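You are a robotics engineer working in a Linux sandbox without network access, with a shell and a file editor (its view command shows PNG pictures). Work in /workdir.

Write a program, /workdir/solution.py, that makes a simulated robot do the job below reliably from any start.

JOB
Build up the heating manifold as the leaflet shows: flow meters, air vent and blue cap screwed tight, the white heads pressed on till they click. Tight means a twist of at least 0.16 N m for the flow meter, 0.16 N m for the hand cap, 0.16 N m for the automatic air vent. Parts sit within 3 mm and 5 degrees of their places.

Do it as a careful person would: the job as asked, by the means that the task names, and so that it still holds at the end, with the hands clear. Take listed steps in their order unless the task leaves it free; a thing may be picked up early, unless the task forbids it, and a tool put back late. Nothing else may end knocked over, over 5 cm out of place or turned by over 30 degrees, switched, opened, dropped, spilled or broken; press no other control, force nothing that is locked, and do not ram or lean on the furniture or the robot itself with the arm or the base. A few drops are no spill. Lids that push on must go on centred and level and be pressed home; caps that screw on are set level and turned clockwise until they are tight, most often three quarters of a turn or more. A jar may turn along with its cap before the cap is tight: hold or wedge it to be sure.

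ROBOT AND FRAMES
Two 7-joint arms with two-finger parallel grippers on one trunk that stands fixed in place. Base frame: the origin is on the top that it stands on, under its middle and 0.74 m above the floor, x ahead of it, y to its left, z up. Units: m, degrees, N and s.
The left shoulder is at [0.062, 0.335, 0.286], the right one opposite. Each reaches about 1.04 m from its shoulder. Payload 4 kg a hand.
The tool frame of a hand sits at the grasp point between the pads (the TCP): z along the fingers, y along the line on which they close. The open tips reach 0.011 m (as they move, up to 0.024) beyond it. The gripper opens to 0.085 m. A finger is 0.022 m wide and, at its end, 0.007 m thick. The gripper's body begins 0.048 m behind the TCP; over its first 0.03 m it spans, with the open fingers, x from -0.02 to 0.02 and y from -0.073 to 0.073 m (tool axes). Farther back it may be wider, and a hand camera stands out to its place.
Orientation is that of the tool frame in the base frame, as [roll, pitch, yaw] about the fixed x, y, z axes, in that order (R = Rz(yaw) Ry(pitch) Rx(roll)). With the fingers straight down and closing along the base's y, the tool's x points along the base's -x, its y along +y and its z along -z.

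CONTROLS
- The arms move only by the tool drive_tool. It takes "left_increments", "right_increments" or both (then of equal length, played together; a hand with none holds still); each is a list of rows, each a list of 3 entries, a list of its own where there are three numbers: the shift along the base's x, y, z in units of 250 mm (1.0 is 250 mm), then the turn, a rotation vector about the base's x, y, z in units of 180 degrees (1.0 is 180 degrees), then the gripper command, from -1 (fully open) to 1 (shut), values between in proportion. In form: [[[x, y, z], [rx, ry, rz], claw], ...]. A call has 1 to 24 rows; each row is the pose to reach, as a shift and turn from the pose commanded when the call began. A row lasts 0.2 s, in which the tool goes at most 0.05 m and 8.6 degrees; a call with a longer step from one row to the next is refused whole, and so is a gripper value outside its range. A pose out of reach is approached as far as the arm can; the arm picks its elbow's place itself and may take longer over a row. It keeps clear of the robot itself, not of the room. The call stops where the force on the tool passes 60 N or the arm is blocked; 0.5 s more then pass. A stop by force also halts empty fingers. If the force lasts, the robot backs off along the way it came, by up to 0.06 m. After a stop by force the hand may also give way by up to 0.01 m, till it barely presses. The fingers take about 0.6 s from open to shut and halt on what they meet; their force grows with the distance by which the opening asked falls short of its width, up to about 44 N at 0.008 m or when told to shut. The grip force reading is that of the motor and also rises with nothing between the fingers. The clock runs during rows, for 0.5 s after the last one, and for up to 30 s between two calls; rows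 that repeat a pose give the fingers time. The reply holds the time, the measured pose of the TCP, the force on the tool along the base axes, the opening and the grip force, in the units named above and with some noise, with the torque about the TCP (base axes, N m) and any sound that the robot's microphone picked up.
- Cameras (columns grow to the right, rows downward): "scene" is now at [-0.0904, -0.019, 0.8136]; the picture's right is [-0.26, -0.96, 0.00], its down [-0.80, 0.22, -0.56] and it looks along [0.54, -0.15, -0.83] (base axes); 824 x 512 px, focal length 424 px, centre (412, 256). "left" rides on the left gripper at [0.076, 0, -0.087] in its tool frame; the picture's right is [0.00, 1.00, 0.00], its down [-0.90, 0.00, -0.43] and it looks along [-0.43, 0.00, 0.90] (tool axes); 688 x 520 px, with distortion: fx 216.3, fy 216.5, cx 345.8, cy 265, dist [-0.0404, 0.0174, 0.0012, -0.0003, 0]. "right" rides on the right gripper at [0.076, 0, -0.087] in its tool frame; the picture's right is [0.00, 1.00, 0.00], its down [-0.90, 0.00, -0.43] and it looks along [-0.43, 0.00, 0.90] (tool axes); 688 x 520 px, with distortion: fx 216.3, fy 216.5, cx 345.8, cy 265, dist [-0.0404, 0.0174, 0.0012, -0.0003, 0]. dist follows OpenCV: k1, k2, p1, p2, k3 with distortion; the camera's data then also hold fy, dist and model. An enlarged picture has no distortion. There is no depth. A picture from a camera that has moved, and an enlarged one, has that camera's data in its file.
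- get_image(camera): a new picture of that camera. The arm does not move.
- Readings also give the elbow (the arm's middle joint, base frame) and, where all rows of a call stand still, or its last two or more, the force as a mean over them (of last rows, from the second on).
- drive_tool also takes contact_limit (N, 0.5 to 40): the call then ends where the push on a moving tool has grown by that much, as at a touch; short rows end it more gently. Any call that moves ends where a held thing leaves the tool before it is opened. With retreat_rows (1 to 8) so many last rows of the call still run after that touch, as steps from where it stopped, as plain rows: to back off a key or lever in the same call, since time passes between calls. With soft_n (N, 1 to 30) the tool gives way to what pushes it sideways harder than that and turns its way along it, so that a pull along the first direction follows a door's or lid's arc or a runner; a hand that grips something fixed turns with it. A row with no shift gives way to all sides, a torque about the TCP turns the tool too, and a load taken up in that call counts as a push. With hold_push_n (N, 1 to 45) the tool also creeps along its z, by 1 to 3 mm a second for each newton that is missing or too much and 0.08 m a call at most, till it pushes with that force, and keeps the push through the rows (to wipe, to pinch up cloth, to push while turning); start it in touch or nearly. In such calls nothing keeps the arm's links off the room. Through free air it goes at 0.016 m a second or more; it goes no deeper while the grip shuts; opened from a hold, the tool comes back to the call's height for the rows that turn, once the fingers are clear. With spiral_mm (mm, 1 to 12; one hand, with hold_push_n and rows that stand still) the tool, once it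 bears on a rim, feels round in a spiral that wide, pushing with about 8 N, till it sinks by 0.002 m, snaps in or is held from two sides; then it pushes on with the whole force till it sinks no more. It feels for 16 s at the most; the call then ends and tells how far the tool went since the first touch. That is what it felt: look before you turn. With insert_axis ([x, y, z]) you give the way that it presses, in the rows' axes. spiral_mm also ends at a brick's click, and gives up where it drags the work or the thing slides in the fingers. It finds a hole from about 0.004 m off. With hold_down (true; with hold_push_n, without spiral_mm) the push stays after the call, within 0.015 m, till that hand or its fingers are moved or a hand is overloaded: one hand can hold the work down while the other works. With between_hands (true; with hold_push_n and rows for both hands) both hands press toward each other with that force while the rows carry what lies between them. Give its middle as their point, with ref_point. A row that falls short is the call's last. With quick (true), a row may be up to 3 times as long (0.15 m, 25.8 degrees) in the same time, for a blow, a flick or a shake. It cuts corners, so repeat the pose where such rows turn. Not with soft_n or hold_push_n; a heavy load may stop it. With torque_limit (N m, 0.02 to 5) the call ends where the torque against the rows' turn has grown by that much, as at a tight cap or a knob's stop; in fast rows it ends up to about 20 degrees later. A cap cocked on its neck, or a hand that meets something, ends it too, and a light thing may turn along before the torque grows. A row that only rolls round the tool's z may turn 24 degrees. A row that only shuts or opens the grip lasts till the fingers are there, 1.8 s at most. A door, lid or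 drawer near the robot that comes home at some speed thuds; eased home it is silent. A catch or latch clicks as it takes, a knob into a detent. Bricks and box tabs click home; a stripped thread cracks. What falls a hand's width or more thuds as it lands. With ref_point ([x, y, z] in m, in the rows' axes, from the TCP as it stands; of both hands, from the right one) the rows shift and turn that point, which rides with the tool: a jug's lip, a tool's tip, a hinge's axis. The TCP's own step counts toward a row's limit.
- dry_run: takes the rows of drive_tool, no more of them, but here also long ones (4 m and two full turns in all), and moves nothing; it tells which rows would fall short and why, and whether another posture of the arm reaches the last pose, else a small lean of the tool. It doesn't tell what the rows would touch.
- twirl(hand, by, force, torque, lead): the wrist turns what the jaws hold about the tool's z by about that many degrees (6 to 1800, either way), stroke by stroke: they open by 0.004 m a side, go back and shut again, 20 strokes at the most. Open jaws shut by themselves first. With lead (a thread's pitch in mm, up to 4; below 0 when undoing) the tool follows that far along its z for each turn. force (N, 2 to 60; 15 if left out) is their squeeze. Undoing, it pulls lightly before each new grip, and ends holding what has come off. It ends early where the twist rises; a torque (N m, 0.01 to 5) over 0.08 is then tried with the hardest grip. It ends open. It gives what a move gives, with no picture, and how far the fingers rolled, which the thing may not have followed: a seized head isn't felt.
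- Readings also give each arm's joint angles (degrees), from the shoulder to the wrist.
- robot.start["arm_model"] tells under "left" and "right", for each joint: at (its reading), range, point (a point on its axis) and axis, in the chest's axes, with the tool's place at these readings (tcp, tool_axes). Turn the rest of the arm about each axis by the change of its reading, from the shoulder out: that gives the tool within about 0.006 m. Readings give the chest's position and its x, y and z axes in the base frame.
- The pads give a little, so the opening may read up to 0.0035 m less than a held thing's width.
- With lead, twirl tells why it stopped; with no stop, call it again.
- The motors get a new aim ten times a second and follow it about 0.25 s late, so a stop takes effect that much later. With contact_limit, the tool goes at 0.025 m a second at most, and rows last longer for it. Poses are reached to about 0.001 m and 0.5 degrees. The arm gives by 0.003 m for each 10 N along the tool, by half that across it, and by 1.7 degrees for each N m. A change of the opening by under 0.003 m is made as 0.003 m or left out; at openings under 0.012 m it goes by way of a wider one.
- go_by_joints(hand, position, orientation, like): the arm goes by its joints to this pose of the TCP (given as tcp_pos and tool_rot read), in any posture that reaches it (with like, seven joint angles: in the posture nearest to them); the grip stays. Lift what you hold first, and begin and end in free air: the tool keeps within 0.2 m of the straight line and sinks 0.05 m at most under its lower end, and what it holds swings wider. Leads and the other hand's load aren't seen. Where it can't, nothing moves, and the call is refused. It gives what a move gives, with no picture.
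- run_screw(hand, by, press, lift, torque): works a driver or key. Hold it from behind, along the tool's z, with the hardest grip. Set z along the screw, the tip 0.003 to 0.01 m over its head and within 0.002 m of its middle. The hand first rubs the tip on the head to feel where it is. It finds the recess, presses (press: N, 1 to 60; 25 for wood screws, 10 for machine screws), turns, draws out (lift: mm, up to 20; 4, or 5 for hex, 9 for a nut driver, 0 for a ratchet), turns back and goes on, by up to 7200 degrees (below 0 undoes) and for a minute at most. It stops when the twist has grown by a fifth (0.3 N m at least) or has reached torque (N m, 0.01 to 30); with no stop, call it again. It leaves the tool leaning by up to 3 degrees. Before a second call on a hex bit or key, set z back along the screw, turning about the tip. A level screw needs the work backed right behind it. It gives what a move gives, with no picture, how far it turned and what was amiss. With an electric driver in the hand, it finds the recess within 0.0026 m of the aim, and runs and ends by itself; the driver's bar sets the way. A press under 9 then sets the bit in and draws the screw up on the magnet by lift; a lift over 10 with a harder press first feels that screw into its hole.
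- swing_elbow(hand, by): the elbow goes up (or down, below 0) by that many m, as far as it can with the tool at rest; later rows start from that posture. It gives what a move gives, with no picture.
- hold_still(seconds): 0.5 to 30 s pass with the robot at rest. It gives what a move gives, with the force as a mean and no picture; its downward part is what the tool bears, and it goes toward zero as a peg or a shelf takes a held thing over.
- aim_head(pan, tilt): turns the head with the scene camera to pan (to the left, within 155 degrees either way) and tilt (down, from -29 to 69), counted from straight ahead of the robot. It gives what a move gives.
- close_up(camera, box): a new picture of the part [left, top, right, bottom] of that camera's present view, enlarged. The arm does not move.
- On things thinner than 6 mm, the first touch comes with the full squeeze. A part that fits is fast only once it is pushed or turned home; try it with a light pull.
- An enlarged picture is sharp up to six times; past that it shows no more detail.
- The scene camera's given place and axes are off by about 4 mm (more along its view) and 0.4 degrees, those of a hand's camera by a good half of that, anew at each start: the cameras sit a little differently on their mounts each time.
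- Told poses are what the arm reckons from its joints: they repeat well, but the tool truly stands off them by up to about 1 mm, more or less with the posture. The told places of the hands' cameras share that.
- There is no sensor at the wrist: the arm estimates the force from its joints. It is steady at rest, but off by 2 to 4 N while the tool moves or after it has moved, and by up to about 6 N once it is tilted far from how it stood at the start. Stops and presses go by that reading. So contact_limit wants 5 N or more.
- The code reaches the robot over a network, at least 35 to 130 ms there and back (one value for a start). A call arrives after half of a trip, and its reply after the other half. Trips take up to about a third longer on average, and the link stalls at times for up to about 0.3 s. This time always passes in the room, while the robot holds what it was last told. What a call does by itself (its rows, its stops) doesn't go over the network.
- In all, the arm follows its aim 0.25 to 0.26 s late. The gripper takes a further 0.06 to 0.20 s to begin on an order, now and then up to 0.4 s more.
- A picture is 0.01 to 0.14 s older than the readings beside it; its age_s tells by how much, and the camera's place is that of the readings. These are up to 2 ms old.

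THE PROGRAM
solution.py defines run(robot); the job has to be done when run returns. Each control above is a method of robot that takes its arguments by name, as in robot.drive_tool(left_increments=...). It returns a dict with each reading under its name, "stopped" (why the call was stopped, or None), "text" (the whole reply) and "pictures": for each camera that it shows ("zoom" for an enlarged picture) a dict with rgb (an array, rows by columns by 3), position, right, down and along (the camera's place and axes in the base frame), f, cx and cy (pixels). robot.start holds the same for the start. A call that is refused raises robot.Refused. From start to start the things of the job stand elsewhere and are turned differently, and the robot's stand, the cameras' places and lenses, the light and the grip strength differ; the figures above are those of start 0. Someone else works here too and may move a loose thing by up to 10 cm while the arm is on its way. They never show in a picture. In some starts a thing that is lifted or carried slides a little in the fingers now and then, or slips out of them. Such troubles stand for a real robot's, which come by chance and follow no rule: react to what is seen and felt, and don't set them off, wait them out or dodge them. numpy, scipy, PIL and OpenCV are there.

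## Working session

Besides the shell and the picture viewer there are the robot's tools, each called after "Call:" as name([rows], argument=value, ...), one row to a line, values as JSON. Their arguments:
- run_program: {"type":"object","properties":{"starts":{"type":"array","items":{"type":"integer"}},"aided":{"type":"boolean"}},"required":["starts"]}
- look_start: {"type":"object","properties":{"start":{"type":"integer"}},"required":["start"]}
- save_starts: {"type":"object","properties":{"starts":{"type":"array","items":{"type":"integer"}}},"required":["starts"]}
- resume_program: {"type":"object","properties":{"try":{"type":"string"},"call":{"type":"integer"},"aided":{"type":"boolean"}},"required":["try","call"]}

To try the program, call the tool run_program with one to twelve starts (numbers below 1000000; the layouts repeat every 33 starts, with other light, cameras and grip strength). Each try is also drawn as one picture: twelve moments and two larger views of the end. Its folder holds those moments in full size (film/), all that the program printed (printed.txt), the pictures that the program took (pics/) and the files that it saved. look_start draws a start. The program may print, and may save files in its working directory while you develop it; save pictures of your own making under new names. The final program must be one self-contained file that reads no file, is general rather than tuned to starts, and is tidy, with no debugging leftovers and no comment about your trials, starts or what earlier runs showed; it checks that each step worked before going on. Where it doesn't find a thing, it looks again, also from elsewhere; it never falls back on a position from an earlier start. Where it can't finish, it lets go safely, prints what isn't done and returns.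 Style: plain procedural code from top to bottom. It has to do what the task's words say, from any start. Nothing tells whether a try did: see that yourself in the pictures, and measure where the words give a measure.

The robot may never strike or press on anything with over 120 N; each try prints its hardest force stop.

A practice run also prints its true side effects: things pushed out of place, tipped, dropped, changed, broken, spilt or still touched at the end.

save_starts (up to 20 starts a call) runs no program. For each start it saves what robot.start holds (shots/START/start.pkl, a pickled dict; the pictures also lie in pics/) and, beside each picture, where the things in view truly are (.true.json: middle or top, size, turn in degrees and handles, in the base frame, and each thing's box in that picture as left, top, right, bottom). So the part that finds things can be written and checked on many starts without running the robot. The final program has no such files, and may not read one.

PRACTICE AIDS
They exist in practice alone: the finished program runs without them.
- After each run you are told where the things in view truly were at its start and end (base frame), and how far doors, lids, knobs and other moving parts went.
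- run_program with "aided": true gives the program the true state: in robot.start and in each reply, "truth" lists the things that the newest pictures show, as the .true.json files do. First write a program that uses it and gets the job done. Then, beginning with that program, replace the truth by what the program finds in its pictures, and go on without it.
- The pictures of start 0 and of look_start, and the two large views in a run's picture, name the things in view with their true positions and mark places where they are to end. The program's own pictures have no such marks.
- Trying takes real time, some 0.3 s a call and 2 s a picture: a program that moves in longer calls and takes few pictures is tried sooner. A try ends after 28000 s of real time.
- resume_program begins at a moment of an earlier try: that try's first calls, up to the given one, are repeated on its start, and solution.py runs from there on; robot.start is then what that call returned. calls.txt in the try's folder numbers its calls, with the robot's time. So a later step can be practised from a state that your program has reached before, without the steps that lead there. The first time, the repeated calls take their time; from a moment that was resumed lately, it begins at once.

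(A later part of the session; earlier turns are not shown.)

```bash
cd /workdir && cat src/m1_model.py src/m2_motion.py
```

```text
"""Builds up the heating manifold with the right arm, in the order of the leaflet.

Lengths are in metres and angles in degrees, unless a table says otherwise.
A part is a dict: its kind, the middle of its base and its axis from base to top.
"""
import cv2
import numpy as np
from scipy.ndimage import gaussian_filter, map_coordinates
from scipy.optimize import least_squares
from scipy.spatial.transform import Rotation

MM = 0.001
X, Y, Z = np.eye(3)

WOOD, WHITE, GREY, BLACK, BRASS, RED, BLUE, HOLLOW = range(8)

# Per kind, in mm: its stack of cylinders (from, to, radius, colour), the band that the pads may hold,
# the height of the finger tips in a grip from above, and the tilts at which it can rest on the bench.
KINDS = {
    "seat bush": dict(stack=[(0, 17, 8, BLACK)], band=(0, 17, 8), tips=9, rests=(0, 90)),
    "flow meter": dict(stack=[(0, 18, 14.8, BRASS), (18, 39, 8, WHITE), (39, 41.5, 8, RED), (41.5, 54, 8, WHITE)],
                       band=(0, 18, 14.8), tips=3, rests=(0, 101, 180)),
    "lock ring": dict(stack=[(0, 12, 13.5, RED)], hole=8.6, band=(0, 12, 13.5), tips=2.5, rests=(0, 90)),
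    "air vent": dict(stack=[(0, 17, 14.8, BRASS), (17, 50, 17, BRASS), (50, 52, 15, BRASS), (52, 60, 5, BLACK)],
                     band=(18, 49, 17), tips=26, rests=(0, 90)),
    "valve insert": dict(stack=[(0, 17, 8, BRASS), (17, 22, 2.2, WHITE)], band=(0, 17, 8), tips=9, rests=(0, 90, 139)),
    "hand cap": dict(stack=[(0, 0, 11, HOLLOW), (0, 28, 15.7, BLUE)], band=(0, 28, 15.7), tips=10, rests=(0, 90, 180)),
    "actuator head": dict(stack=[(0, 0, 12, HOLLOW), (0, 3, 19, WHITE), (3, 9, 19, GREY), (9, 45, 19, WHITE),
                                 (45, 48, 17, WHITE), (48, 48, 10, GREY)], band=(0, 44, 19), tips=22, rests=(0, 90, 180)),
    "thermometer": dict(stack=[(0, 19, 4, GREY), (19, 31, 20, GREY), (31, 31, 18, WHITE)],
                        band=(19, 31, 20), tips=16, rests=(0, 50, 90, 180)),
    # pieces of the manifold
    "valve": dict(stack=[(0, 15, 12.5, BRASS), (15, 36, 17, BRASS)]),
    "port": dict(stack=[(-18, -7.5, 13.4, BRASS), (-7.5, 0, 11, BRASS), (0, 0, 8, BLACK)]),
    "small port": dict(stack=[(-18, 0, 8.9, BRASS)]),
    "red handle": dict(stack=[(-19, 19, 7, RED)]),
    "blue handle": dict(stack=[(-19, 19, 7, BLUE)]),
}

# The leaflet's steps: what goes on which port. A fitted part's base stands so many mm above the port's rim.
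STEPS = [(kind, bar, number) for kind, bar, numbers in (
    ("seat bush", "red", (1, 2, 3)), ("flow meter", "red", (1, 2, 3)), ("lock ring", "red", (1, 2, 3)),
    ("air vent", "red", (4,)), ("valve insert", "blue", (1, 2, 3)), ("hand cap", "blue", (2,)),
    ("actuator head", "blue", (1, 3)), ("thermometer", "blue", (4,))) for number in numbers]
SEAT = {"seat bush": -17, "flow meter": -7, "lock ring": 11, "air vent": -7, "valve insert": -17.5,
        "hand cap": -7, "actuator head": -7, "thermometer": -17.5}

# The manifold's frame: origin on the bench between the second ports, x along the bars, y toward the red bar.
PITCH = 0.058
BAR_Y = {"red": 0.040, "blue": -0.040}
PORT_TOP = {"red": 0.106, "blue": 0.080}
MANIFOLD_BOXES = [  # in mm: x from, to, y from, to, z from, to
    (-120, 135, -78, 78, 0, 12),  # base board
    (-86, 134, -56, -24, 0, 60), (-86, 134, 24, 56, 0, 86),  # bars
    (-106, -92, -59, -21, 58, 77), (-106, -92, 21, 59, 84, 103),  # valve handles
]

# The bench's frame: origin at the corner between its right edge and its edge at the wall, x toward the wall.
BENCH_LENGTH = 0.643
BENCH_BOXES = [
    (20, 300, -600, 1500, -100, 1500),  # wall
    (-98, -47, 119, 169, 0, 18),  # wooden block
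    (-538, -110, 358, 900, 60, 76),  # deck under the leaflet
    (-527, -490, 369, 900, 0, 60), (-157, -118, 369, 900, 0, 60),  # its legs
]
LEAFLET = (-538, -114, (360, 76), (510, 334))  # x from, to, then y and z of its lower and upper edge

S = {}  # the robot, its last readings and what is known of the bench


class Failed(Exception):
    """A step did not work out."""


# ---------------------------------------------------------------- geometry

def unit(v):
    v = np.asarray(v, float)
    return v / np.linalg.norm(v, axis=-1, keepdims=True)


def turn(axis, angle):
    """Rotation matrices about one axis, for one angle or an array of them."""
    k = np.array([[0, -axis[2], axis[1]], [axis[2], 0, -axis[0]], [-axis[1], axis[0], 0]])
    a = np.radians(angle)[..., None, None]
    return np.eye(3) + np.sin(a) * k + (1 - np.cos(a)) * (k @ k)


def angle_between(a, b):
    return float(np.degrees(np.arccos(np.clip(np.dot(a, b), -1, 1))))


def tool_axes(closing, along):
    return np.stack([np.cross(closing, along), closing, along], -1)


def downward(heading):
    """The tool straight down, with its camera on the side of that heading."""
    return turn(Z, heading) @ np.diag([1.0, -1.0, -1.0])


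def to_base(frame, points):
    """frame is "manifold" or "bench"."""
    origin, yaw = S[frame]
    return origin + np.asarray(points) @ turn(Z, yaw).T


def from_base(frame, points):
    origin, yaw = S[frame]
    return (np.asarray(points) - origin) @ turn(Z, yaw)


def port(bar, number):
    """The middle of a port's upper rim; number 1 is next to the valve handle."""
    return to_base("manifold", [(number - 2) * PITCH, BAR_Y[bar], PORT_TOP[bar]])


def make_part(kind, base, axis=Z):
    return dict(kind=kind, base=np.array(base, float), axis=unit(axis))


def height_of(kind):
    return KINDS[kind]["stack"][-1][1] * MM


def middle(part):
    return part["base"] + part["axis"] * height_of(part["kind"]) / 2


def depth_below_base(kind, up_along_axis):
    """How far a part reaches under its base point, given the upward share of its axis."""
    across = np.sqrt(max(0.0, 1 - up_along_axis ** 2))
    return max(r * across - h * up_along_axis for *ends, r, _ in KINDS[kind]["stack"] for h in ends) * MM


def floor_height(xy):
    """The top that a part rests on there: the bench, the manifold's board or the block."""
    for frame, (x0, x1, y0, y1, _, top) in (("manifold", MANIFOLD_BOXES[0]), ("bench", BENCH_BOXES[1])):
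        x, y, _ = from_base(frame, [xy[0], xy[1], 0]) / MM
        if x0 < x < x1 and y0 < y < y1:
            return top * MM
    return 0.0


def resting(kind, xy, tilt, heading, floor=0.0):
    """The part at rest, with its middle over xy."""
    t, h = np.radians([tilt, heading])
    axis = np.array([np.sin(t) * np.cos(h), np.sin(t) * np.sin(h), np.cos(t)])
    base = np.array([xy[0], xy[1], 0.0]) - axis * height_of(kind) / 2
    base[2] = floor + depth_below_base(kind, axis[2])
    return make_part(kind, base, axis)


def across_axis(axis):
    """Two directions at right angles to the axis and to each other; the first is level."""
    x, y, z = axis
    level = np.hypot(x, y)
    u, v = (-y / level, x / level) if level > 1e-6 else (0.0, 1.0)
    return np.array([[u, v, 0], [-z * v, z * u, x * v - y * u]])


def part_points(part):
    """Points on the rims of a part's cylinders."""
    u, v = across_axis(part["axis"])
    t = np.radians(np.arange(0, 360, 30))[:, None]
    ring = np.cos(t) * u + np.sin(t) * v
    return np.vstack([part["base"] + (h * part["axis"] + r * ring) * MM
                      for *ends, r, _ in KINDS[part["kind"]]["stack"] for h in ends])


# ---------------------------------------------------------------- arm and gripper

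def learn_arm(start):
    model, chest = start["arm_model"]["right"], np.array(start["chest position"])
    S["arm"] = dict(at=np.array(model["at"]), axis=unit(model["axis"]), point=np.array(model["point"]) + chest,
                    tcp=np.array(model["tcp"]) + chest, axes=np.array(model["tool_axes"]).T,
                    range=np.array(model["range"]))


def forward(joints):
    """Tool places, tool axes, joint places and joint axes for rows of joint angles."""
    arm, joints = S["arm"], np.atleast_2d(joints)
    rot, shift, places, axes = np.tile(np.eye(3), (len(joints), 1, 1)), 0.0, [], []
    for j in range(7):
        places.append(rot @ arm["point"][j] + shift)
        axes.append(rot @ arm["axis"][j])
        rot = rot @ turn(arm["axis"][j], joints[:, j] - arm["at"][j])
        shift = places[-1] - rot @ arm["point"][j]
    return rot @ arm["tcp"] + shift, rot @ arm["axes"], np.stack(places, 1), np.stack(axes, 1)


def inverse(places, rots):
    """Elbow-up joint angles for tool poses, and the room left to the nearest limit (below 0: out of reach)."""
    arm, places, rots = S["arm"], np.atleast_2d(places), np.reshape(rots, (-1, 3, 3))
    joints = np.tile([0, 35, 0, 85, 0, 60, 0.0], (len(places), 1))
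    wrist = places - 0.31 * rots[:, :, 2] - arm["point"][1]
    joints[:, 0] = np.degrees(np.arctan2(wrist[:, 1], wrist[:, 0]))
    free = [0, 1, 3, 4, 5]
    for _ in range(22):
        p, r, points, axes = forward(joints)
        error = np.hstack([places - p, 0.3 * (rots[:, :, 2] - r[:, :, 2])])
        jac = np.concatenate([np.cross(axes, p[:, None] - points), 0.3 * np.cross(axes, r[:, None, :, 2])], 2)[:, free]
        step = np.linalg.solve(jac @ jac.transpose(0, 2, 1) + 1e-4 * np.eye(5), jac @ error[..., None])[..., 0]
        joints[:, free] += np.clip(np.degrees(step), -20, 20)
    _, r, _, axes = forward(joints)
    joints[:, 6] = np.degrees(np.arctan2(np.sum(np.cross(r[:, :, 0], rots[:, :, 0]) * axes[:, 6], 1),
                                         np.sum(r[:, :, 0] * rots[:, :, 0], 1)))
    room = np.minimum(joints - arm["range"][:, 0], arm["range"][:, 1] - joints).min(1)
    room = np.minimum(room, np.minimum(joints[:, 3] - 15, joints[:, 5] - 5))  # keep off the stretched postures
    return joints, np.where(np.linalg.norm(error, axis=1) < MM, room, -99)


def tip_reach(opening):
    """How far the finger tips stand beyond the TCP."""
    return np.sqrt(0.057 ** 2 - (opening / 2 - 0.006) ** 2) - 0.0328


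def grid(xs, ys, zs, radius):
    return [(x, y, z, radius) for x in xs for y in ys for z in zs]


def hand_spheres(opening):
    """The gripper as spheres in the tool frame: rows of x, y, z and radius."""
    half, tip = opening / 2 / MM, tip_reach(opening) / MM
    knuckle = np.array([half + 25.5, tip - 51])
    heel = np.array([np.interp(half, [0, 10, 19, 30], [54.5, 58.5, 60, 62]), np.interp(half, [0, 19, 43], [-63, -73, -86])])
    finger = grid([-11, -4, 4, 11], [half, half + 7.5], [tip, tip - 7, tip - 16, tip - 27, tip - 38], 0)
    finger += grid([-6.5, 6.5], [half + 14], [tip - 7, tip - 18, tip - 29], 0)
    finger += grid([-7, 7], [half + 14], [tip - 42], 6) + grid([-11, 0, 11], [half + 3], [tip - 48], 6)
    for share in (0, 0.5, 1):
        y, z = knuckle + share * (heel - knuckle)
        finger += grid([-8, 0, 8], [y], [z], 7)
    body = grid([-10, 10], [-30, -15, 0, 15, 30], [-59], 11) + grid([-12, 12], [-25, 0, 25], [-88], 24)
    body += grid([0], [0], [-112, -135, -160, -190, -220, -250, -280], 42)
    body += grid([-42], [-6, 6], [-95, -111], 16) + grid([55, 80], [0], [-98, -110], 19)
    body += grid([35, 60], [-28, 0, 28], [-154], 25)
    finger = np.array(finger)
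    return np.vstack([finger, finger * [1, -1, 1, 1], body]) * MM


# ---------------------------------------------------------------- clearances

def boxes_distance(x, y, z, boxes):
    distance = np.full(x.shape, np.inf, x.dtype)
    for x0, x1, y0, y1, z0, z1 in boxes:
        a, b, c = np.maximum(x0 - x, x - x1), np.maximum(y0 - y, y - y1), np.maximum(z0 - z, z - z1)
        outside = np.sqrt(np.maximum(a, 0) ** 2 + np.maximum(b, 0) ** 2 + np.maximum(c, 0) ** 2)
        distance = np.minimum(distance, outside + np.minimum(np.maximum(np.maximum(a, b), c), 0))
    return distance


def cylinder_distance(points, base, axis, low, high, radius):
    offset = points - base
    along = offset @ axis
    out = np.sqrt(np.maximum(np.sum(offset ** 2, -1) - along ** 2, 0)) - radius
    over = np.maximum(low - along, along - high)
    return np.hypot(np.maximum(out, 0), np.maximum(over, 0)) + np.minimum(np.maximum(out, over), 0)


def fixture_distance(points):
    """Distance of points from the manifold, the leaflet, the block, the wall and the arm's own foot."""
    x, y, z = np.ascontiguousarray(from_base("bench", points).T / MM, np.float32)
    near, far, foot, top = LEAFLET
    run, rise = unit(np.subtract(top, foot))
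    leaflet = np.max([(z - foot[1]) * run - (y - foot[0]) * rise, near - x, x - far, z - top[1], foot[1] - z], 0)
    distance = np.minimum(leaflet, boxes_distance(x, y, z, BENCH_BOXES))
    x, y, z = np.ascontiguousarray(from_base("manifold", points).T / MM, np.float32)
    distance = np.minimum(distance, boxes_distance(x, y, z, MANIFOLD_BOXES))
    beside_port = x - np.clip(np.round(x * MM / PITCH), -1, 2) * PITCH / MM
    for bar in BAR_Y:
        out, over = np.hypot(beside_port, y - BAR_Y[bar] / MM) - 13.5, z - PORT_TOP[bar] / MM
        distance = np.minimum(distance, np.hypot(np.maximum(out, 0), np.maximum(over, 0)) + np.minimum(np.maximum(out, over), 0))
    return np.minimum(distance * MM, cylinder_distance(points, S["arm"]["point"][1] * [1, 1, 0], Z, 0, 0.3, 0.1))


def free_distance(points, parts):
    """Distance of points from the fixtures and from those parts; the bench's top is not counted."""
    distance = fixture_distance(points)
    for part in parts:
        near = np.flatnonzero(np.abs(points - middle(part)).max(1) < 0.09)
        for low, high, radius, _ in KINDS[part["kind"]]["stack"]:
            found = cylinder_distance(points[near], part["base"], part["axis"], low * MM, high * MM, radius * MM)
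            distance[near] = np.minimum(distance[near], found)
    return distance


def clearance(places, rots, spheres, parts, bench_allowance=0.0):
    """For each tool pose, the narrowest gap between the spheres and the surroundings."""
    points = np.reshape(places, (-1, 1, 3)) + spheres[:, :3] @ np.reshape(rots, (-1, 3, 3)).transpose(0, 2, 1)
    distance = free_distance(points.reshape(-1, 3), parts).reshape(points.shape[:2])
    is_pad = spheres[:, 3] == 0
    distance = np.minimum(distance, points[..., 2] + bench_allowance * is_pad)
    return (distance - spheres[:, 3]).min(1)


def forearm_clearance(joints):
    places = forward(joints)[2]
    share = np.linspace(0, 1, 5)[:, None]
    points = places[:, 3, None] * (1 - share) + places[:, 5, None] * share
    distance = np.minimum(fixture_distance(points.reshape(-1, 3)), points[..., 2].ravel())
    return distance.reshape(len(places), -1).min(1) - 0.06


def seated(kind, bar, number):
    return make_part(kind, port(bar, number) + SEAT[kind] * MM * Z)


def fitted_parts():
    """The parts fitted so far, but for the bushes, which vanish in their ports."""
    return [seated(*step) for step in S["done"] if step[0] != "seat bush"]


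def valves():
    along = turn(Z, S["manifold"][1]) @ X
    return [make_part("valve", to_base("manifold", [-0.122, BAR_Y[bar], PORT_TOP[bar] - 0.036]), along) for bar in BAR_Y]


def others(*parts):
    """All that stands in the way, but for the fixtures and for those parts."""
    return [p for p in S["loose"] if not any(p is part for part in parts)] + fitted_parts() + valves()


# ---------------------------------------------------------------- moving

HOME = np.array([0.50, -0.30, 0.30])


def note(reply, aim=None):
    """Keeps the readings and the pose last commanded, from which the next rows count.

    That pose is the aim of the move, drawn toward the measured pose; it is the measured one where they are far apart.
    """
    S["reply"] = reply
    place, rot = S["aim"] = tool_pose()
    if aim and reached(*aim, within=0.0015, turned=1.0):
        swing = Rotation.from_matrix(rot @ aim[1].T).as_rotvec()
        S["aim"] = aim[0] + 0.25 * (place - aim[0]), Rotation.from_rotvec(0.25 * swing).as_matrix() @ aim[1]
    return reply


def tool_pose(hand="right"):
    reply = S["reply"]
    return np.array(reply[hand + "_tcp_pos"]), Rotation.from_euler("xyz", reply[hand + "_tool_rot"], degrees=True).as_matrix()


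def opening():
    return S["reply"]["right_opening"]


def claw_for(width):
    return float(np.clip(1 - width / 0.04265, -1, 1))


def reached(goal, goal_rot, within=0.004, turned=3.0):
    place, rot = tool_pose()
    return np.linalg.norm(place - goal) < within and Rotation.from_matrix(rot @ goal_rot.T).magnitude() < np.radians(turned)


def rows_for(start, places, rots, claw):
    return [[((p - start[0]) / 0.25).tolist(), (Rotation.from_matrix(r @ start[1].T).as_rotvec() / np.pi).tolist(), claw]
            for p, r in zip(places, rots)]


def line(start, goal, goal_rot, step):
    """Tool places and tool axes along a straight line."""
    swing = Rotation.from_matrix(goal_rot @ start[1].T).as_rotvec()
    count = int(max(np.linalg.norm(goal - start[0]) / step, np.degrees(np.linalg.norm(swing)) / 7)) + 1
    share = np.arange(1, count + 1)[:, None] / count
    return start[0] + share * (goal - start[0]), Rotation.from_rotvec(share * swing).as_matrix() @ start[1]


def drive(places, rots, **options):
    """Plays tool poses as rows; True if no call was stopped or fell short."""
    for first in range(0, len(places), 24):
        some = places[first:first + 24], rots[first:first + 24]
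        reply = S["robot"].drive_tool(right_increments=rows_for(S["aim"], *some, claw_for(S["width"])), **options)
        if note(reply, (some[0][-1], some[1][-1]))["stopped"] or "out of reach" in reply["text"]:
            return False
    return True


def straight(goal, goal_rot=None, step=0.04, **options):
    """Moves the tool along a straight line; True if it was not stopped."""
    return drive(*line(S["aim"], goal, S["aim"][1] if goal_rot is None else goal_rot, step), **options)


def withdraw(shift):
    """Moves the tool by that shift, and makes up for what is lost where it has been pressing on something."""
    goal, rot = tool_pose()[0] + shift, S["aim"][1]
    for _ in range(3):
        if not straight(goal, rot, step=0.02) or reached(goal, rot, within=0.002):
            return


def stand(rows=2, **options):
    """Rows that keep the pose last commanded; True if they were not stopped."""
    return drive([S["aim"][0]] * rows, [S["aim"][1]] * rows, **options)


def set_opening(width):
    S["width"] = width
    stand()


def joint_path(corners):
    """Joint angles along straight lines between those postures, close enough to be played as rows."""
    path = [corners[0]]
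    for a, b in zip(corners, corners[1:]):
        places, rots = forward(np.linspace(a, b, 21))[:2]
        shift = np.linalg.norm(np.diff(places, axis=0), axis=1).max() * 20
        swing = np.degrees(Rotation.from_matrix(rots[1:] @ rots[:-1].transpose(0, 2, 1)).magnitude().max()) * 20
        path += list(np.linspace(a, b, int(max(shift / 0.04, swing / 7)) + 2)[1:])


def moving_spheres():
    """The gripper, at the opening that it has and at the one asked, and what it holds."""
    spheres = [hand_spheres(opening())]
    if S["held"]:
        spheres.append(np.pad(part_points(S["held"]), ((0, 0), (0, 1))))
    elif abs(S["width"] - opening()) > 0.004:
        spheres.append(hand_spheres(S["width"]))
    return np.vstack(spheres)


def plan_way(goal, goal_rot):
    """The lowest free way to a tool pose: up, across and down. Returns joint angles."""
    place, rot = tool_pose()
    spheres, obstacles = moving_spheres(), others()
    at_ends = clearance([place, goal], [rot, goal_rot], spheres, obstacles) - 0.002
    home = inverse(HOME, downward(0))[0]
    lifts = np.array([0, 0.03, 0.06, 0.1, 0.15, 0.2])
    ups, up_room = inverse(place + np.outer(lifts, Z), [rot] * len(lifts))
    downs, down_room = inverse(goal + np.outer(lifts, Z), [goal_rot] * len(lifts))
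    if down_room[0] < 0:
        raise Failed("a pose is out of reach")
    if up_room[0] < -20:
        ups[0] = S["reply"]["right_joint angles"]
    pairs = sorted(((i, j) for i in range(len(lifts)) for j in range(len(lifts))
                    if (up_room[1:i + 1] > 0).all() and (down_room[:j + 1] > 0).all()), key=sum)
    for widening, via in ((0.2, []), (0.2, list(home)), (0, []), (0, list(home))):
        for i, j in pairs:
            path = joint_path([ups[0], ups[i]][:1 + (i > 0)] + via + [downs[j], downs[0]][j == 0:])
            fine = np.vstack([path, (path[1:] + path[:-1]) / 2])
            places, rots = forward(fine)[:2]
            away = np.linalg.norm(places[:, None, :2] - [place[:2], goal[:2]], axis=2)
            wanted = np.minimum(0.015, np.min(at_ends + widening * away, 1))
            if (clearance(places, rots, spheres, obstacles) >= wanted).all() and forearm_clearance(fine).min() > 0:
                return path
    raise Failed("no free way")


def travel(goal, goal_rot):
    """Takes the tool to a pose through free air."""
    for _ in range(3):
        path = plan_way(goal, goal_rot)
        places, rots = forward(path[min(1, len(path) - 1):])[:2]
        places[-1], rots[-1] = goal, goal_rot
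        free = drive(places, rots)
        check_hold()
        if free and reached(goal, goal_rot):
            return
        straighten_arm()
    raise Failed("the arm does not get there")


def straighten_arm():
    """Lifts the tool and brings the arm into its elbow-up posture over the middle of the bench."""
    place, _ = tool_pose()
    straight(np.array([place[0], place[1], max(place[2], HOME[2])]))
    joints = inverse(HOME, downward(0))[0][0]
    note(S["robot"].go_by_joints(hand="right", position=HOME.tolist(), like=joints.tolist(),
                                 orientation=Rotation.from_matrix(downward(0)).as_euler("xyz", degrees=True).tolist()))


def park_left_arm():
    rot = tool_pose("left")[1]
    for goal in ([tool_pose("left")[0][0] - 0.03, tool_pose("left")[0][1], 0.46], [0.33, 0.45, 0.46]):
        start = tool_pose("left")
        note(S["robot"].drive_tool(left_increments=rows_for(start, *line(start, np.array(goal), rot, 0.04), -1.0)))


def check_hold():
    """Fails, and the hand counts as empty, if the fingers have closed past the part that they held."""
    held = S["held"]
    if held and (opening() < held["width"] - 0.005 or "left the tool" in (S["reply"]["stopped"] or "")):
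        S["held"] = None
        raise Failed("the " + held["kind"] + " slipped out")
```

```bash
cd /workdir && cat src/m3_plan.py src/m4_see.py; cat dev/spy.py dev/res.py dev/sum.sh dev/build.sh
```

```text
# ---------------------------------------------------------------- choosing grips and places

STAND_OFF = 0.06


def width_of(kind):
    return 2 * KINDS[kind]["band"][2] * MM


def pad_places(kind, slant, tilts):
    """Places for the middle of the pads' tip edge on a part that is gripped at a slant to its axis.

    They lie in the plane of a pad: height along the part's axis and offset toward the hand. The pads stay
    above the bench while the part rests at any of the tilts. Returns the places and a cost for each.
    """
    low, high, radius = KINDS[kind]["band"]
    along = -np.array([np.cos(np.radians(slant)), np.sin(np.radians(slant))])
    side = np.array([along[1], -along[0]])

    def rate(tips):
        line = np.stack([np.arange(low, high, 0.5), np.zeros(2 * (high - low))], 1) - tips[:, None]
        bearing = np.sum((np.abs(line @ side) < 9) & (line @ along < -1.5) & (line @ along > -30), 1) / 2
        offset = tips - [(low + high) / 2, 0]
        cost = (1 - bearing / min(high - low, 18)).clip(0) * 2 + 0.02 * np.abs(offset @ side) + 0.06 * np.abs(offset @ along - 10)
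        cost[bearing < 4] = np.inf
        for tilt in tilts:
            up = np.array([np.cos(np.radians(tilt)), np.sin(np.radians(tilt))])
            cost[tips @ up - 11 * abs(side @ up) + depth_below_base(kind, up[0]) / MM < 2] = np.inf
        behind = np.maximum((tips - [height_of(kind) / MM, 0]) @ along, tips @ along) + radius * abs(along[1])
        return np.where(behind > 62, np.inf, cost)  # the part would touch the palm

    if slant == 0:
        tips = np.array([(KINDS[kind]["tips"] + less, 0.0) for less in (0, 2.5, 5)])
        return tips * MM, np.where(np.isinf(rate(tips)), np.inf, [0, 1, 2.5])
    tips = np.array([(h, v) for h in np.arange(low - 12, high + 12, 0.5) for v in np.arange(-16, 5, 0.5)])
    tips = tips[np.argmin(rate(tips))] + np.array([shift * side - less * along for less in (0, 2.5, 5, 7.5) for shift in (0, -5, 5)])
    return tips * MM, rate(tips)


def grip_candidates(part, set_down_tilt):
    """Costs, tool places and tool axes of grips across a part's band.

    With set_down_tilt they allow setting it down at that tilt; with None they come along its axis.
    """
    kind, axis = part["kind"], part["axis"]
    tilt = angle_between(axis, Z)
    upper = unit(Z - axis * axis[2]) if 15 < tilt < 165 else across_axis(axis)[0]
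    shut = hand_spheres(width_of(kind))
    found = []
    for slant in [0] if set_down_tilt is None else range(0, 181, 10):
        if abs(tilt - slant) > 61 or set_down_tilt is not None and abs(set_down_tilt - slant) > 71:
            continue
        tips, costs = pad_places(kind, slant, [tilt] + ([] if set_down_tilt is None else [set_down_tilt]))
        for outward in turn(axis, np.arange(0, 360, 12.0)) @ upper:
            along = -np.cos(np.radians(slant)) * axis - np.sin(np.radians(slant)) * outward
            closing = np.cross(axis, outward)
            if along[2] > -0.48 or abs(closing[2]) > 0.6:
                continue
            places = part["base"] + tips @ [axis, outward] - tip_reach(width_of(kind)) * along
            for rot in (tool_axes(closing, along), tool_axes(-closing, along))[:1 + (slant > 0)]:
                cost = costs + angle_between(along, -Z) / 60 + 3 * abs(closing[2])
                if set_down_tilt is not None:
                    up = np.cos(np.radians(set_down_tilt)) * axis + np.sin(np.radians(set_down_tilt)) * outward
                    lowest = (places - part["base"]) @ up + np.min((shut[:, :3] @ rot.T @ up - shut[:, 3])[shut[:, 3] > 0])
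                    cost = cost + (abs(set_down_tilt - slant) / 55) ** 2
                    cost[lowest + depth_below_base(kind, up @ axis) < 0.006] = np.inf
                found += [(c, p, rot) for c, p in zip(cost, places) if np.isfinite(c)]
    return found


def end_grip_candidates(part):
    """Costs, tool places and tool axes of grips on both ends of a lying part."""
    axis, width = part["axis"], height_of(part["kind"])
    pads = hand_spheres(width)
    pads, found = pads[pads[:, 3] == 0, :3], []
    for along in turn(axis, np.arange(-60, 61, 6.0)) @ unit(axis * axis[2] - Z):
        for rot in (tool_axes(axis, along), tool_axes(-axis, along)):
            for shift, _, depth, _ in grid([0, -4, 4, -7, 7], [0], [9, 6, 3], 0):
                place = middle(part) + rot @ [shift * MM, 0, depth * MM - tip_reach(width)]
                if (place + pads @ rot.T)[:, 2].min() > floor_height(middle(part)) + 0.002:
                    found.append((angle_between(along, -Z) / 60 + (9 - depth) / 4 + (shift / 5) ** 2, place, rot))
    return found


def posture_cost(places, rots, offsets):
    """How awkward the arm stands at these poses and at the offsets from them; inf where it can't.

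    After a failure a random whim joins in, so that the next try goes about it in another way.
    """
    joints, room = inverse(np.vstack([places] + [places + o for o in offsets]), np.vstack([rots] * (1 + len(offsets))))
    joints, room = joints[:len(places)], room.reshape(-1, len(places)).min(0)
    cost = np.maximum(0, 25 - room) / 15 + np.abs(joints[:, 6]) / 300 + np.abs(np.sum(rots * S["whim"], (1, 2)))
    return np.where((room > 3) & (forearm_clearance(joints) > 0.005), cost, np.inf)


def best_grip(part, set_down_tilt, obstacles, worst=14.0, by_ends=False):
    """The cheapest free grip on a resting part, or None."""
    found = sorted(end_grip_candidates(part) if by_ends else grip_candidates(part, set_down_tilt), key=lambda f: f[0])
    costs, all_places, all_rots = (np.array([f[i] for f in found]) for i in range(3))
    width, best = (height_of if by_ends else width_of)(part["kind"]), None
    for first in range(0, len(costs), 150):
        if costs[first] > worst:
            break
        batch = slice(first, first + 150)
        margins = clearance(all_places[batch], all_rots[batch], hand_spheres(width + 0.002), obstacles, 0.008)
        keep = first + np.flatnonzero(margins > MM)
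        if not len(keep):
            continue
        places, rots = all_places[keep], all_rots[keep]
        back = -STAND_OFF * rots[:, :, 2]
        cost = costs[keep] + posture_cost(places, rots, [back]) + np.maximum(0, 0.009 - margins[keep - first]) / 0.004
        for gap, penalty in ((0.007, 0.0), (0.004, 0.6), (0.002, 1.8)):
            live = np.flatnonzero(cost + penalty < worst)
            if not len(live):
                break
            spheres = hand_spheres(width + 2 * gap)
            margin = np.min([clearance((places + share * back)[live], rots[live], spheres, obstacles, 0.008)
                             for share in (0, 0.25, 0.6, 1)], 0)
            total = np.where(margin > MM, cost[live] + penalty + np.maximum(0, 0.009 - margin) / 0.003, np.inf)
            i = np.argmin(total)
            if total[i] < worst:
                worst = total[i]
                best = dict(place=places[live[i]], rot=rots[live[i]], width=width, gap=gap, cost=worst,
                            margin=margin[i], set_down_tilt=set_down_tilt)
    return best


def choose_grip(part, obstacles):
    """A grip along the axis from above if there is a good one, else one for setting the part down in a better way."""
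    tilt, lying = angle_between(part["axis"], Z), KINDS[part["kind"]]["rests"][1]
    ways = [(0, None, False)] * (tilt < 15) + [(3.5, 0, False)] + [(6.5, lying, False)] * (tilt > 15) + [(9, lying, True)] * (75 < tilt < 105)
    best = None
    for extra, set_down_tilt, by_ends in ways:
        extra += 3 * part.get("moves", 0) * (set_down_tilt == lying)
        worst = best["cost"] - extra if best else 14.0
        grip = best_grip(part, set_down_tilt, obstacles, worst, by_ends) if worst > 0 else None
        best = dict(grip, cost=grip["cost"] + extra) if grip else best
    return best


def is_roomy(grip):
    return grip is not None and grip["margin"] > 0.002


def choose_drag(part):
    """A tool pose with the shut finger tips on top of a part, and a shift that draws it into the open; or None."""
    obstacles, spheres, points = others(part), hand_spheres(0), part_points(part)
    top = part["base"] + part["axis"] * np.mean(KINDS[part["kind"]]["band"][:2]) * MM
    top[2] = points[:, 2].max()
    leans = [np.eye(3)] + [turn(turn(Z, way) @ X, lean) for lean in (8, 16, 24, 32) for way in range(0, 360, 20)]
    rots = np.array([lean @ downward(heading) for lean in leans for heading in range(0, 360, 15)])
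    corners = np.array(grid([-0.011, 0.011], [-0.007, 0.007], [tip_reach(0)], 0))[:, :3] @ rots.transpose(0, 2, 1)
    weights = np.exp(-corners[..., 2:] / MM)
    places = top - np.sum(weights * corners, 1) / np.sum(weights, 1)  # the lowest spot of the tips meets the top

    def tightness(start, shifts):
        way_in = [start + share * (Z - rots[:, :, 2]) for share in (0, 0.01, 0.02)]
        margin = np.min([clearance(places + shift, rots, spheres, obstacles) for shift in way_in + shifts], 0)
        return np.where(margin > 0.002, np.maximum(0, 0.009 - margin) / 0.0015, np.inf)

    cost = np.degrees(np.arccos(-rots[:, 2, 2].clip(-1, 1))) / 8 + posture_cost(places, rots, [0.03 * (Z - rots[:, :, 2])])
    keep = np.argsort(cost + tightness(0, []))[:80]
    places, rots, cost, best = places[keep], rots[keep], cost[keep], (np.inf, None)
    for shift in [length * way for length in (0.025, 0.05, 0.08) for way in CIRCLE @ [X, Y]]:
        x, y, _ = from_base("bench", top + shift)
        rubs = min(free_distance(points + share * shift + MM * Z, obstacles).min() for share in (0.3, 0.6, 1)) < 0
        if rubs or x < 0.035 - BENCH_LENGTH or x > -0.035 or y < 0.035:
            continue
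        behind = -0.004 * unit(shift)  # pressed ahead of its middle, the part would tip and stay behind
        room = free_distance((top + shift) * [1, 1, 0] + np.outer([0.02, 0.06, 0.1], Z), obstacles).min()
        total = cost + tightness(behind, [0.3 * shift, 0.6 * shift, shift]) + posture_cost(places + shift, rots, [])
        total += np.maximum(0, 0.06 - room) / 0.003 + 10 * np.linalg.norm(shift)
        best = min(best, (total.min(), (places[total.argmin()] + behind, rots[total.argmin()], shift)), key=lambda b: b[0])
    return best[1]


def in_tool(part, place, rot):
    return make_part(part["kind"], (part["base"] - place) @ rot, part["axis"] @ rot)


def in_base(held, place, rot):
    return make_part(held["kind"], place + rot @ held["base"], rot @ held["axis"])


def free_spots(near):
    """Roomy places on the bench, away from its edges, where the hand can come straight down; best first."""
    local = np.array([(x, y, 0.02) for x in np.arange(0.05 - BENCH_LENGTH, -0.08, 0.015) for y in np.arange(0.045, 0.33, 0.015)])
    spots = to_base("bench", local)
    room = np.min([free_distance(spots + [0, 0, rise], others()) for rise in (-0.012, 0.0, 0.04)], 0)
    reach = np.linalg.norm((spots - S["arm"]["point"][1])[:, :2], axis=1)
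    cost = np.maximum(0, 0.065 - room) / 0.01 + np.linalg.norm(spots - near, axis=1) / 0.15
    cost += np.maximum(0, np.abs(reach - 0.48) - 0.1) / 0.05 + np.maximum(0, 0.08 - local[:, 1]) / 0.03
    chosen = []
    for i in np.argsort(cost):
        if room[i] > 0.03 and 0.29 < reach[i] < 0.68 and all(np.linalg.norm(spots[i] - c) > 0.04 for c in chosen):
            chosen.append(spots[i])
    return chosen[:7]


def choose_set_down(held, tilt, near):
    """A tool pose that leaves the held part at rest at that tilt, so that it can be taken again in a better way."""
    kind = held["kind"]
    level = Y if abs(held["axis"][1]) < 0.5 else X
    in_hand = tool_axes(unit(level - held["axis"] * (held["axis"] @ level)), held["axis"])
    options = []
    for rank, spot in enumerate(free_spots(near)):
        for heading in np.arange(0, 360, 20.0):
            goal = resting(kind, spot, tilt, heading)
            for flip in (1, -1)[:1 + (tilt > 0)]:
                rot = tool_axes(flip * turn(Z, heading) @ Y, goal["axis"]) @ in_hand.T
                if rot[2, 2] < -0.25:
                    options.append(dict(place=goal["base"] - rot @ held["base"], rot=rot, part=goal, cost=0.25 * rank))
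    if not options:
        return None
    places, rots = np.array([o["place"] for o in options]), np.array([o["rot"] for o in options])
    back = -STAND_OFF * rots[:, :, 2]
    spheres = hand_spheres(held["width"] + 0.016)
    margin = np.min([clearance(places + share * back, rots, spheres, others(), 0.012) for share in (0, 0.5, 1)], 0)
    cost = np.array([o["cost"] for o in options]) + posture_cost(places, rots, [back, 0.04 * Z])
    cost = np.where(margin > 0.003, cost + np.maximum(0, 0.012 - margin) / 0.004, np.inf)
    best, worst = None, np.inf
    for i in np.argsort(cost)[:25]:
        if not cost[i] < worst:
            break
        after = best_grip(options[i]["part"], None if tilt == 0 else 0, others(), 4.0)
        total = cost[i] + (max(0, after["cost"] - (1.0 if tilt == 0 else 2.5)) if after else 6)
        if total < worst:
            best, worst = options[i], total
    return best


# ---------------------------------------------------------------- pictures

CAMERA_PLACE = np.array([0.0755, 0, -0.0864])  # in the tool frame, as told
CAMERA_AXES = np.array([[0, 1, 0], [-0.9026, 0, -0.4305], [-0.4305, 0, 0.9026]]).T


def camera_over(target, height, heading, aside=0.0):
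    """The upright tool pose that has the camera at that height over the target, or beyond it by aside."""
    rot = downward(heading)
    return np.asarray(target) + height * Z + rot @ (aside * X - CAMERA_PLACE), rot


def snap(box):
    """An enlarged picture of that box of the hand camera's view."""
    picture = S["robot"].close_up(camera="right", box=[int(v) for v in box])["pictures"]["zoom"]
    axes = np.array([picture["right"], picture["down"], picture["along"]]).T
    return settle_camera(dict(rgb=picture["rgb"], told_place=np.array(picture["position"]), told_axes=axes, f=picture["f"],
                              centre=np.array([picture["cx"], picture["cy"]]), tool=tool_pose(), opening=opening()))


def snap_points(points, margin=0.0):
    """An enlarged picture that holds those points and a margin around them."""
    place, rot = tool_pose()
    lens = S["lens"]
    seen = ((np.atleast_2d(points) - place) @ rot - CAMERA_PLACE) @ CAMERA_AXES
    depth = np.maximum(seen[:, 2:], 0.03)
    pixels = lens["f"] * seen[:, :2] / depth + [lens["cx"], lens["cy"]]
    pad = lens["f"] * margin / depth + 4
    low, high = (pixels - pad).min(0), (pixels + pad).max(0)
    width = np.clip(max(high[0] - low[0], (high[1] - low[1]) / 0.75), 116, 688) // 4 * 4
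    size = np.array([width, width * 0.75])
    corner = np.clip((low + high - size) / 2, 0, np.array([688, 520]) - size).astype(int)
    return snap([*corner, *(corner + size)])


def settle_camera(picture):
    """Adds the camera's true place and axes. The mount holds its shift in mm and its turn in degrees."""
    axes, shift, swing = picture["told_axes"], S["mount"][:3], S["mount"][3:]
    picture["place"] = picture["told_place"] + axes @ shift * MM
    picture["axes"] = axes @ Rotation.from_rotvec(swing, degrees=True).as_matrix()
    return picture


def project(picture, points):
    seen = (points - picture["place"]) @ picture["axes"]
    return picture["f"] * seen[..., :2] / np.maximum(seen[..., 2:], 0.01) + picture["centre"]


def unproject(picture, pixels, height):
    """The points at that height which lie behind those pixels."""
    rays = np.concatenate([(pixels - picture["centre"]) / picture["f"], np.ones(np.shape(pixels)[:-1] + (1,))], -1)
    rays = rays @ picture["axes"].T
    return picture["place"] + rays * (height - picture["place"][2]) / np.minimum(rays[..., 2:], -1e-3)


def sample(image, pixels):
    return map_coordinates(image, [pixels[..., 1], pixels[..., 0]], order=1, mode="nearest")


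# ---- development only: logging against the truth
import time as _time, pickle as _pickle, traceback as _tb, sys as _sys
np.set_printoptions(precision=1, suppress=True, linewidth=200)
_NAME={'automatic air vent':'air vent','dial thermometer':'thermometer'}
_L=open('log.txt','w'); _SN=open('snaps.pkl','wb')
def log(*a): print('%6.1f'%S['reply']['time'],*a,file=_L,flush=True)
def _truth(kind,P):
    c=[t for t in S.get('truth',[]) if _NAME.get(t['name'],t['name'])==kind]
    t=min(c,key=lambda t:np.linalg.norm(np.array(t['centre'])-P)) if c else None
    return t if t and np.linalg.norm(np.array(t['centre'])-P)<0.05 else None
def _err(part):
    t=_truth(part['kind'],middle(part))
    return '-' if t is None else 'truth-est %s tilt %d/%.0f'%((np.array(t['centre'])-middle(part))*1e3,t['tilt'],angle_between(part['axis'],Z))
def _state(): return {k:v for k,v in S.items() if k not in('robot','reply')}
class _Robot:
    def __init__(s,r): s.r=r; s.start=r.start; s.Refused=r.Refused; s.n=0
    def __getattr__(s,name):
        def call(**kw):
            try: rep=getattr(s.r,name)(**kw)
            except s.r.Refused as e: s.n+=1; log('REFUSED',name,e); raise
            s.n+=1
            if name=='close_up':
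                S['truth']=rep.get('truth',[]); S['npic']=S.get('npic',0)+1
                _pickle.dump(dict(n=S['npic'],S={k:v for k,v in _state().items() if k!='arm'},tool=tool_pose(),opening=opening(),by=[f.name for f in _tb.extract_stack()[-8:] if f.name!='g']),_SN); _SN.flush()
            else:
                extra=[l for l in rep['text'].split('\n') if not l.startswith(('time','left','right_','chest','head p','right joints','stopped','truth','stops so'))]
                opt={k:v for k,v in kw.items() if 'increments' not in k and k!='hand'}
                st=rep['stopped']
                if st and 'as much as was asked' in st: st='touch'
                if (st and (st!='touch' or 'V' in _FLAGS)) or extra or ('V' in _FLAGS and opt): log('   #%d'%s.n,name[:5],' '.join('%s=%s'%(k[:7],v) for k,v in opt.items()) if name!='go_by_joints' else '',(np.array(rep['right_tcp_pos'])*1e3),'F',rep['right_ft_force'],'w',rep['right_opening'],(st or '')[:90],extra or '')
            return rep
        return call
_FLAGS='V'
def _wrap(name,after=None,before=None):
    f=globals()[name]
    def g(*a,**k):
        if before: before(*a,**k)
        r=f(*a,**k)
        if after: after(r,*a,**k)
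        return r
    globals()[name]=g
def _desc(p): return '%s@%s t%.0f'%(p['kind'].split()[-1],(from_base('bench',middle(p))*1e3).round()[:2],angle_between(p['axis'],Z))
_wrap('look_closely',lambda r,p: log('look',_desc(p),'->',r and (_desc(r)+' q%.2f s%.2f '%(r['quality'],r['sharp'])+_err(r)),'pic',S['npic']))
_wrap('survey',lambda r,*a: log('survey',len(S['loose']),'of',17-len(S['done']),'; '.join(_desc(p) for p in S['loose'])))
_wrap('pick_up',lambda r,p,g,c: log('picked',r,'w',opening()),lambda p,g,c: log('grip then',g['set_down_tilt'],'w %.0f cost %.1f margin %.1f gap %.0f lean %.0f'%(g['width']*1e3,g['cost'],g['margin']*1e3,g['gap']*1e3,angle_between(g['rot'][:,2],-Z)),'call',S['robot'].n))
_wrap('manifold_stayed',lambda r: log('over port',r,'in hand',_err(in_base(S['held'],*tool_pose())),'pic',S['npic']))
_wrap('feel_top',lambda r,*a,**k: log('felt',a,np.array(r)*1e3))
_wrap('roll',lambda r,*a: log('rolled',a,'sank %.2f'%(r*1e3),'base-port',(held_base()-port(*_STEP[1:]))*1e3))
_wrap('push_in',lambda r,*a: log('pushed in',a[0],r,'base-port',(held_base()-port(*_STEP[1:]))*1e3))
_wrap('drag',None,lambda p: log('drag',_desc(p)))
_wrap('choose_drag',lambda r,p: log('  plan',r and ('lean %.0f shift %s'%(angle_between(r[1][:,2],-Z),r[2]*1e3))))
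_wrap('set_down',lambda r,*a: log('set',_desc(r)))
_wrap('straighten_arm',None,lambda: log('straighten',S['reply']['right_joint angles']))
_wrap('find_manifold_again',lambda r: log('manifold again',S['manifold']))
_wrap('get_bearings',lambda r: log('mount',S['mount'].round(2).tolist(),'manifold',S['manifold'][0]*1e3,round(S['manifold'][1],2),'bench',S['bench'][0]*1e3,round(S['bench'][1],2)))
def _mp(r,bar,n,*a):
    t=_truth('heating manifold',S['manifold'][0]+[0.006,0,0.053])
    log('port',bar,n,'origin',S['manifold'][0]*1e3,t and 'truth-est %s'%((np.array(t['centre'])-to_base('manifold',[0.006,0,0.053]))*1e3))
_wrap('measure_port',_mp)
def _save(*step):
    global _STEP; _STEP=step
    log('==',step,'call',S['robot'].n)
    _pickle.dump(_state(),open('state_%02d.pkl'%len(S['done']),'wb'))
_wrap('do_step',None,_save)
_init=Failed.__init__
def _finit(self,*a): _init(self,*a); log('FAILED',*a,'call',S['robot'].n,'pic',S.get('npic'))
Failed.__init__=_finit
_run=run
def run(robot):
    S['reply']=robot.start
    _run(_Robot(robot)); log('end',len(S['done']),'cpu %.0f'%_time.process_time())

def resume(robot,run,k):
    S.update(_pickle.load(open('/workdir/runs/%s/state_%02d.pkl'%(run,k),'rb')))
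    S.update(robot=_Robot(robot),reply=robot.start,npic=0)
    note(robot.start if 'right_tcp_pos' in robot.start else robot.hold_still(seconds=0.5))
    S.setdefault('lens',dict(f=216.3,cx=345.8,cy=265))
def go_on(last=17):
    try:
        for step in STEPS[len(S['done']):last]: do_step(*step)
    except Failed as e: print('Stopped',e); empty_hand()
    straighten_arm(); log('end',len(S['done']))
#!/bin/bash
# sum.sh runprefix
for d in /workdir/runs/$1_start*; do echo "## $(basename $d): $(tail -1 $d/log.txt)"; grep -E "FAILED|straighten|manifold again|picked False|-> None" $d/log.txt | sed 1d | cut -c1-${2:-130} | head -${3:-14}; grep -E "Stopped|Error|Traceback" $d/printed.txt | cut -c1-200; done
#!/bin/bash
cd /workdir; cat src/m[1-9]*.py > solution.py
[ "$1" = dev ] && cat dev/spy.py >> solution.py
[ -n "$2" ] && cat "$2" >> solution.py
python3 -m pyflakes solution.py 2>/dev/null; python3 -c "import ast;ast.parse(open('/workdir/solution.py').read())"
```

```bash
cd /workdir && ls runs | tail -12; d=$(ls -d runs/034_start11*); grep -n "flow meter', 'red', 2" -A45 $d/log.txt | cut -c1-260 | head -70
```

```text
032_start19
032_start3
032_start8
032_start9
033_start14
033_start17
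034_start11
034_start14
034_start17
034_start3
034_start8
034_start9
84: 398.3 == ('flow meter', 'red', 2) call 167
85- 399.6 port red 2 origin [ 518.6 -119.     0. ] truth-est [-0.6 -1.   0. ]
86- 404.0 look meter@[-579.  301.] t101 -> meter@[-579.  302.] t101 q0.87 s0.66 truth-est [ 0.  -0.9 -0. ] tilt 101/101 pic 36
87- 404.0 grip then 101 w 30 cost 7.1 margin 10.6 gap 7 lean 21 call 171
88- 412.9    #175 drive contact=12 [274.6 -99.3  28.8] F [0.5, 0.5, 1.7] w 0.0437  
89- 418.8 picked True w 0.0296
90- 427.9    #180 drive contact=6 [ 430.8 -257.3   29.1] F [1.3, 1.5, 0.2] w 0.0296 touch 
91- 433.4 set meter@[-413.  120.] t101
92- 435.1 look meter@[-413.  120.] t101 -> meter@[-411.  122.] t101 q0.88 s0.65 truth-est [-1.5 -1.5 -0. ] tilt 101/101 pic 38
93- 435.1 grip then 0 w 30 cost 6.5 margin 11.4 gap 7 lean 41 call 184
94- 438.6    #187 drive contact=12 [ 439.1 -266.2   27.1] F [1.8, -0.2, 0.2] w 0.0433  
95- 445.4 picked True w 0.03
96- 452.6    #192 drive contact=6 [ 444.7 -281.1   24.3] F [1.5, 2.5, 1.2] w 0.03 touch 
97- 458.0 set meter@[-413.  120.] t0
98- 461.6 look meter@[-413.  120.] t0 -> meter@[-411.  120.] t0 q0.95 s0.77 truth-est [-1.3 -0.2  0. ] tilt 0/0 pic 40
99- 461.6 grip then None w 30 cost 0.4 margin 12.6 gap 7 lean 0 call 196
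100- 466.4    #199 drive contact=12 [ 439.4 -268.5   26.9] F [1.0, 1.1, 1.4] w 0.0437  
101- 472.3 picked True w 0.03
102- 474.9 over port True in hand truth-est [-0.9 -1.2 -0.5] tilt 0/0 pic 42
103- 474.9    #204 drive contact=7 [519.1 -79.  131.3] F [1.9, 0.2, 1.9] w 0.03 touch 
104- 478.1    #205 drive hold_pu=10 [519.1 -79.1 131.3] F [-0.8, -1.1, 10.3] w 0.03  
105- 479.4    #206 drive hold_pu=10 [517.4 -80.  130.1] F [-3.1, -3.7, 9.8] w 0.03  
106- 483.9 rolled (150, 10) sank 1.20 base-port [-1.2 -0.9 -2.8]
107- 486.4    #209 drive contact=12 [519.7 -78.4 134.5] F [1.8, 0.9, -0.4] w 0.0396  
108- 487.2    #210 twirl by=1800 force=15 torque=0.25 lead=1.5 [517.7 -78.4 134.8] F [4.5, 3.0, -0.4] w 0.0844 the twist at the wrist rose to the torque asked for ['fingers rolled: 902.0', 'strokes: 7']
109- 594.7    #215 drive contact=7 [517.9 -79.5 178.2] F [1.9, -0.3, 2.5] w 0.0 touch 
110: 598.4 felt ('flow meter', 'red', 2) [1.3 1.3]
111- 598.4 == ('flow meter', 'red', 3) call 216
112- 607.1 manifold again (array([ 0.5, -0.1,  0. ]), np.float64(2.5810841542758847))
113- 608.6 port red 3 origin [ 516.1 -124.     0. ] truth-est [-1.1 -1.2  0. ]
114- 612.6 look meter@[-601.  143.] t101 -> meter@[-601.  143.] t101 q0.91 s0.63 truth-est [-1.7  0.3 -0. ] tilt 101/101 pic 47
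115- 612.6 grip then 0 w 30 cost 7.4 margin 11.4 gap 7 lean 41 call 226
116- 617.3    #229 drive contact=12 [ 249.5 -247.6   26.9] F [0.5, 2.9, 2.5] w 0.044  
117- 623.4 picked True w 0.0296
118- 631.0    #234 drive contact=6 [ 444.7 -295.2   22.4] F [2.9, 1.7, 1.5] w 0.0296 touch 
119- 636.8 set meter@[-413.  105.] t0
120- 640.4 look meter@[-413.  105.] t0 -> meter@[-412.  105.] t0 q0.95 s0.78 truth-est [-1.6  0.   0. ] tilt 0/0 pic 49
121- 640.4 grip then None w 30 cost 0.4 margin 12.6 gap 7 lean 0 call 238
122- 645.1    #241 drive contact=12 [ 438.7 -282.8   26.5] F [0.9, 0.2, 1.0] w 0.0437  
123- 651.1 picked True w 0.03
124- 653.7 over port True in hand truth-est [-1.  -0.8 -0.3] tilt 0/0 pic 51
125- 653.7    #246 drive contact=7 [572.4 -81.3 130.6] F [0.5, 0.4, 1.4] w 0.03 touch 
126- 656.6    #247 drive hold_pu=10 [572.5 -81.3 130.6] F [-2.1, -0.7, 9.4] w 0.03  
127- 657.8    #248 drive hold_pu=10 [571.  -82.3 129.5] F [-4.1, -1.1, 10.9] w 0.03  
128- 662.4 rolled (150, 10) sank 1.10 base-port [-1.5 -0.8 -2.8]
129- 664.5    #251 drive contact=12 [572.4 -81.6 134.2] F [1.3, 1.1, -1.1] w 0.0396  
130- 665.6    #252 twirl by=1800 force=15 torque=0.25 lead=1.5 [572.  -80.9 129.7] F [3.4, 2.2, 1.2] w 0.0444 the twist at the wrist rose to the torque asked for ['fingers rolled: 892.0', 'strokes: 7']
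131- 750.5    #256 drive contact=7 [570.9 -82.3 178.3] F [1.8, 1.2, 2.9] w 0.0 touch 
132- 754.3 felt ('flow meter', 'red', 3) [1.4 1.4]
133- 754.3 == ('lock ring', 'red', 1) call 257
134- 756.6 port red 1 origin [ 515.7 -124.1    0. ] truth-est [-0.7 -1.2  0. ]
135- 760.4 look ring@[-506.  294.] t0 -> ring@[-505.  294.] t0 q1.00 s0.88 truth-est [-1.3 -1.5  0. ] tilt 0/0 pic 53
136- 760.4 grip then None w 27 cost 0.5 margin 11.8 gap 7 lean 0 call 261
137- 763.6    #264 drive contact=12 [345.7 -94.7  26.4] F [0.9, 1.5, 1.2] w 0.0414  
138- 769.3 picked True w 0.0278
139- 771.9 over port True in hand truth-est [-1.3 -0.9 -0.1] tilt 0/0 pic 55
140- 771.9    #269 drive contact=7 [456.3 -86.7 143.8] F [0.4, 1.8, 5.1] w 0.0278  
141- 777.0    #270 drive hold_pu=15 [456.3 -86.6 143.8] F [-2.6, -1.4, 14.9] w 0.0278  
142- 779.2 pushed in False True base-port [ 0.4  0.1 11.5]
143- 784.7    #276 drive contact=7 [456.5 -86.6 154.3] F [1.3, 0.8, 2.4] w 0.0204 touch 
144- 788.8    #277 drive hold_pu=10.5 [456.9 -86.3 154.2] F [-0.9, -0.8, 11.2] w 0.0204  
145- 791.0    #278 drive hold_pu=15 [456.9 -85.9 154.6] F [0.5, 0.0, 13.7] w 0.0204  
146- 793.2    #279 drive hold_pu=15 [457.2 -85.7 154.6] F [-0.4, -0.3, 15.2] w 0.0204  
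147- 795.4    #280 drive hold_pu=15 [457.4 -85.7 154.3] F [-0.4, -0.4, 14.9] w 0.0204  
148- 800.9 felt ('lock ring', 'red', 1) [1.3 1.3]
149- 800.9 == ('lock ring', 'red', 2) call 283
150- 802.0 port red 2 origin [ 516.1 -124.7    0. ] truth-est [-1.1 -0.6  0. ]
151- 806.9 look ring@[-543.  227.] t0 -> ring@[-542.  226.] t0 q1.00 s0.87 truth-est [-1.  -0.5  0. ] tilt 0/0 pic 57
152- 806.9 grip then None w 27 cost 1.1 margin 11.9 gap 7 lean 0 call 287
153- 811.8    #290 drive contact=12 [ 308.3 -162.4   25.7] F [1.3, 2.0, 1.9] w 0.0414  
```

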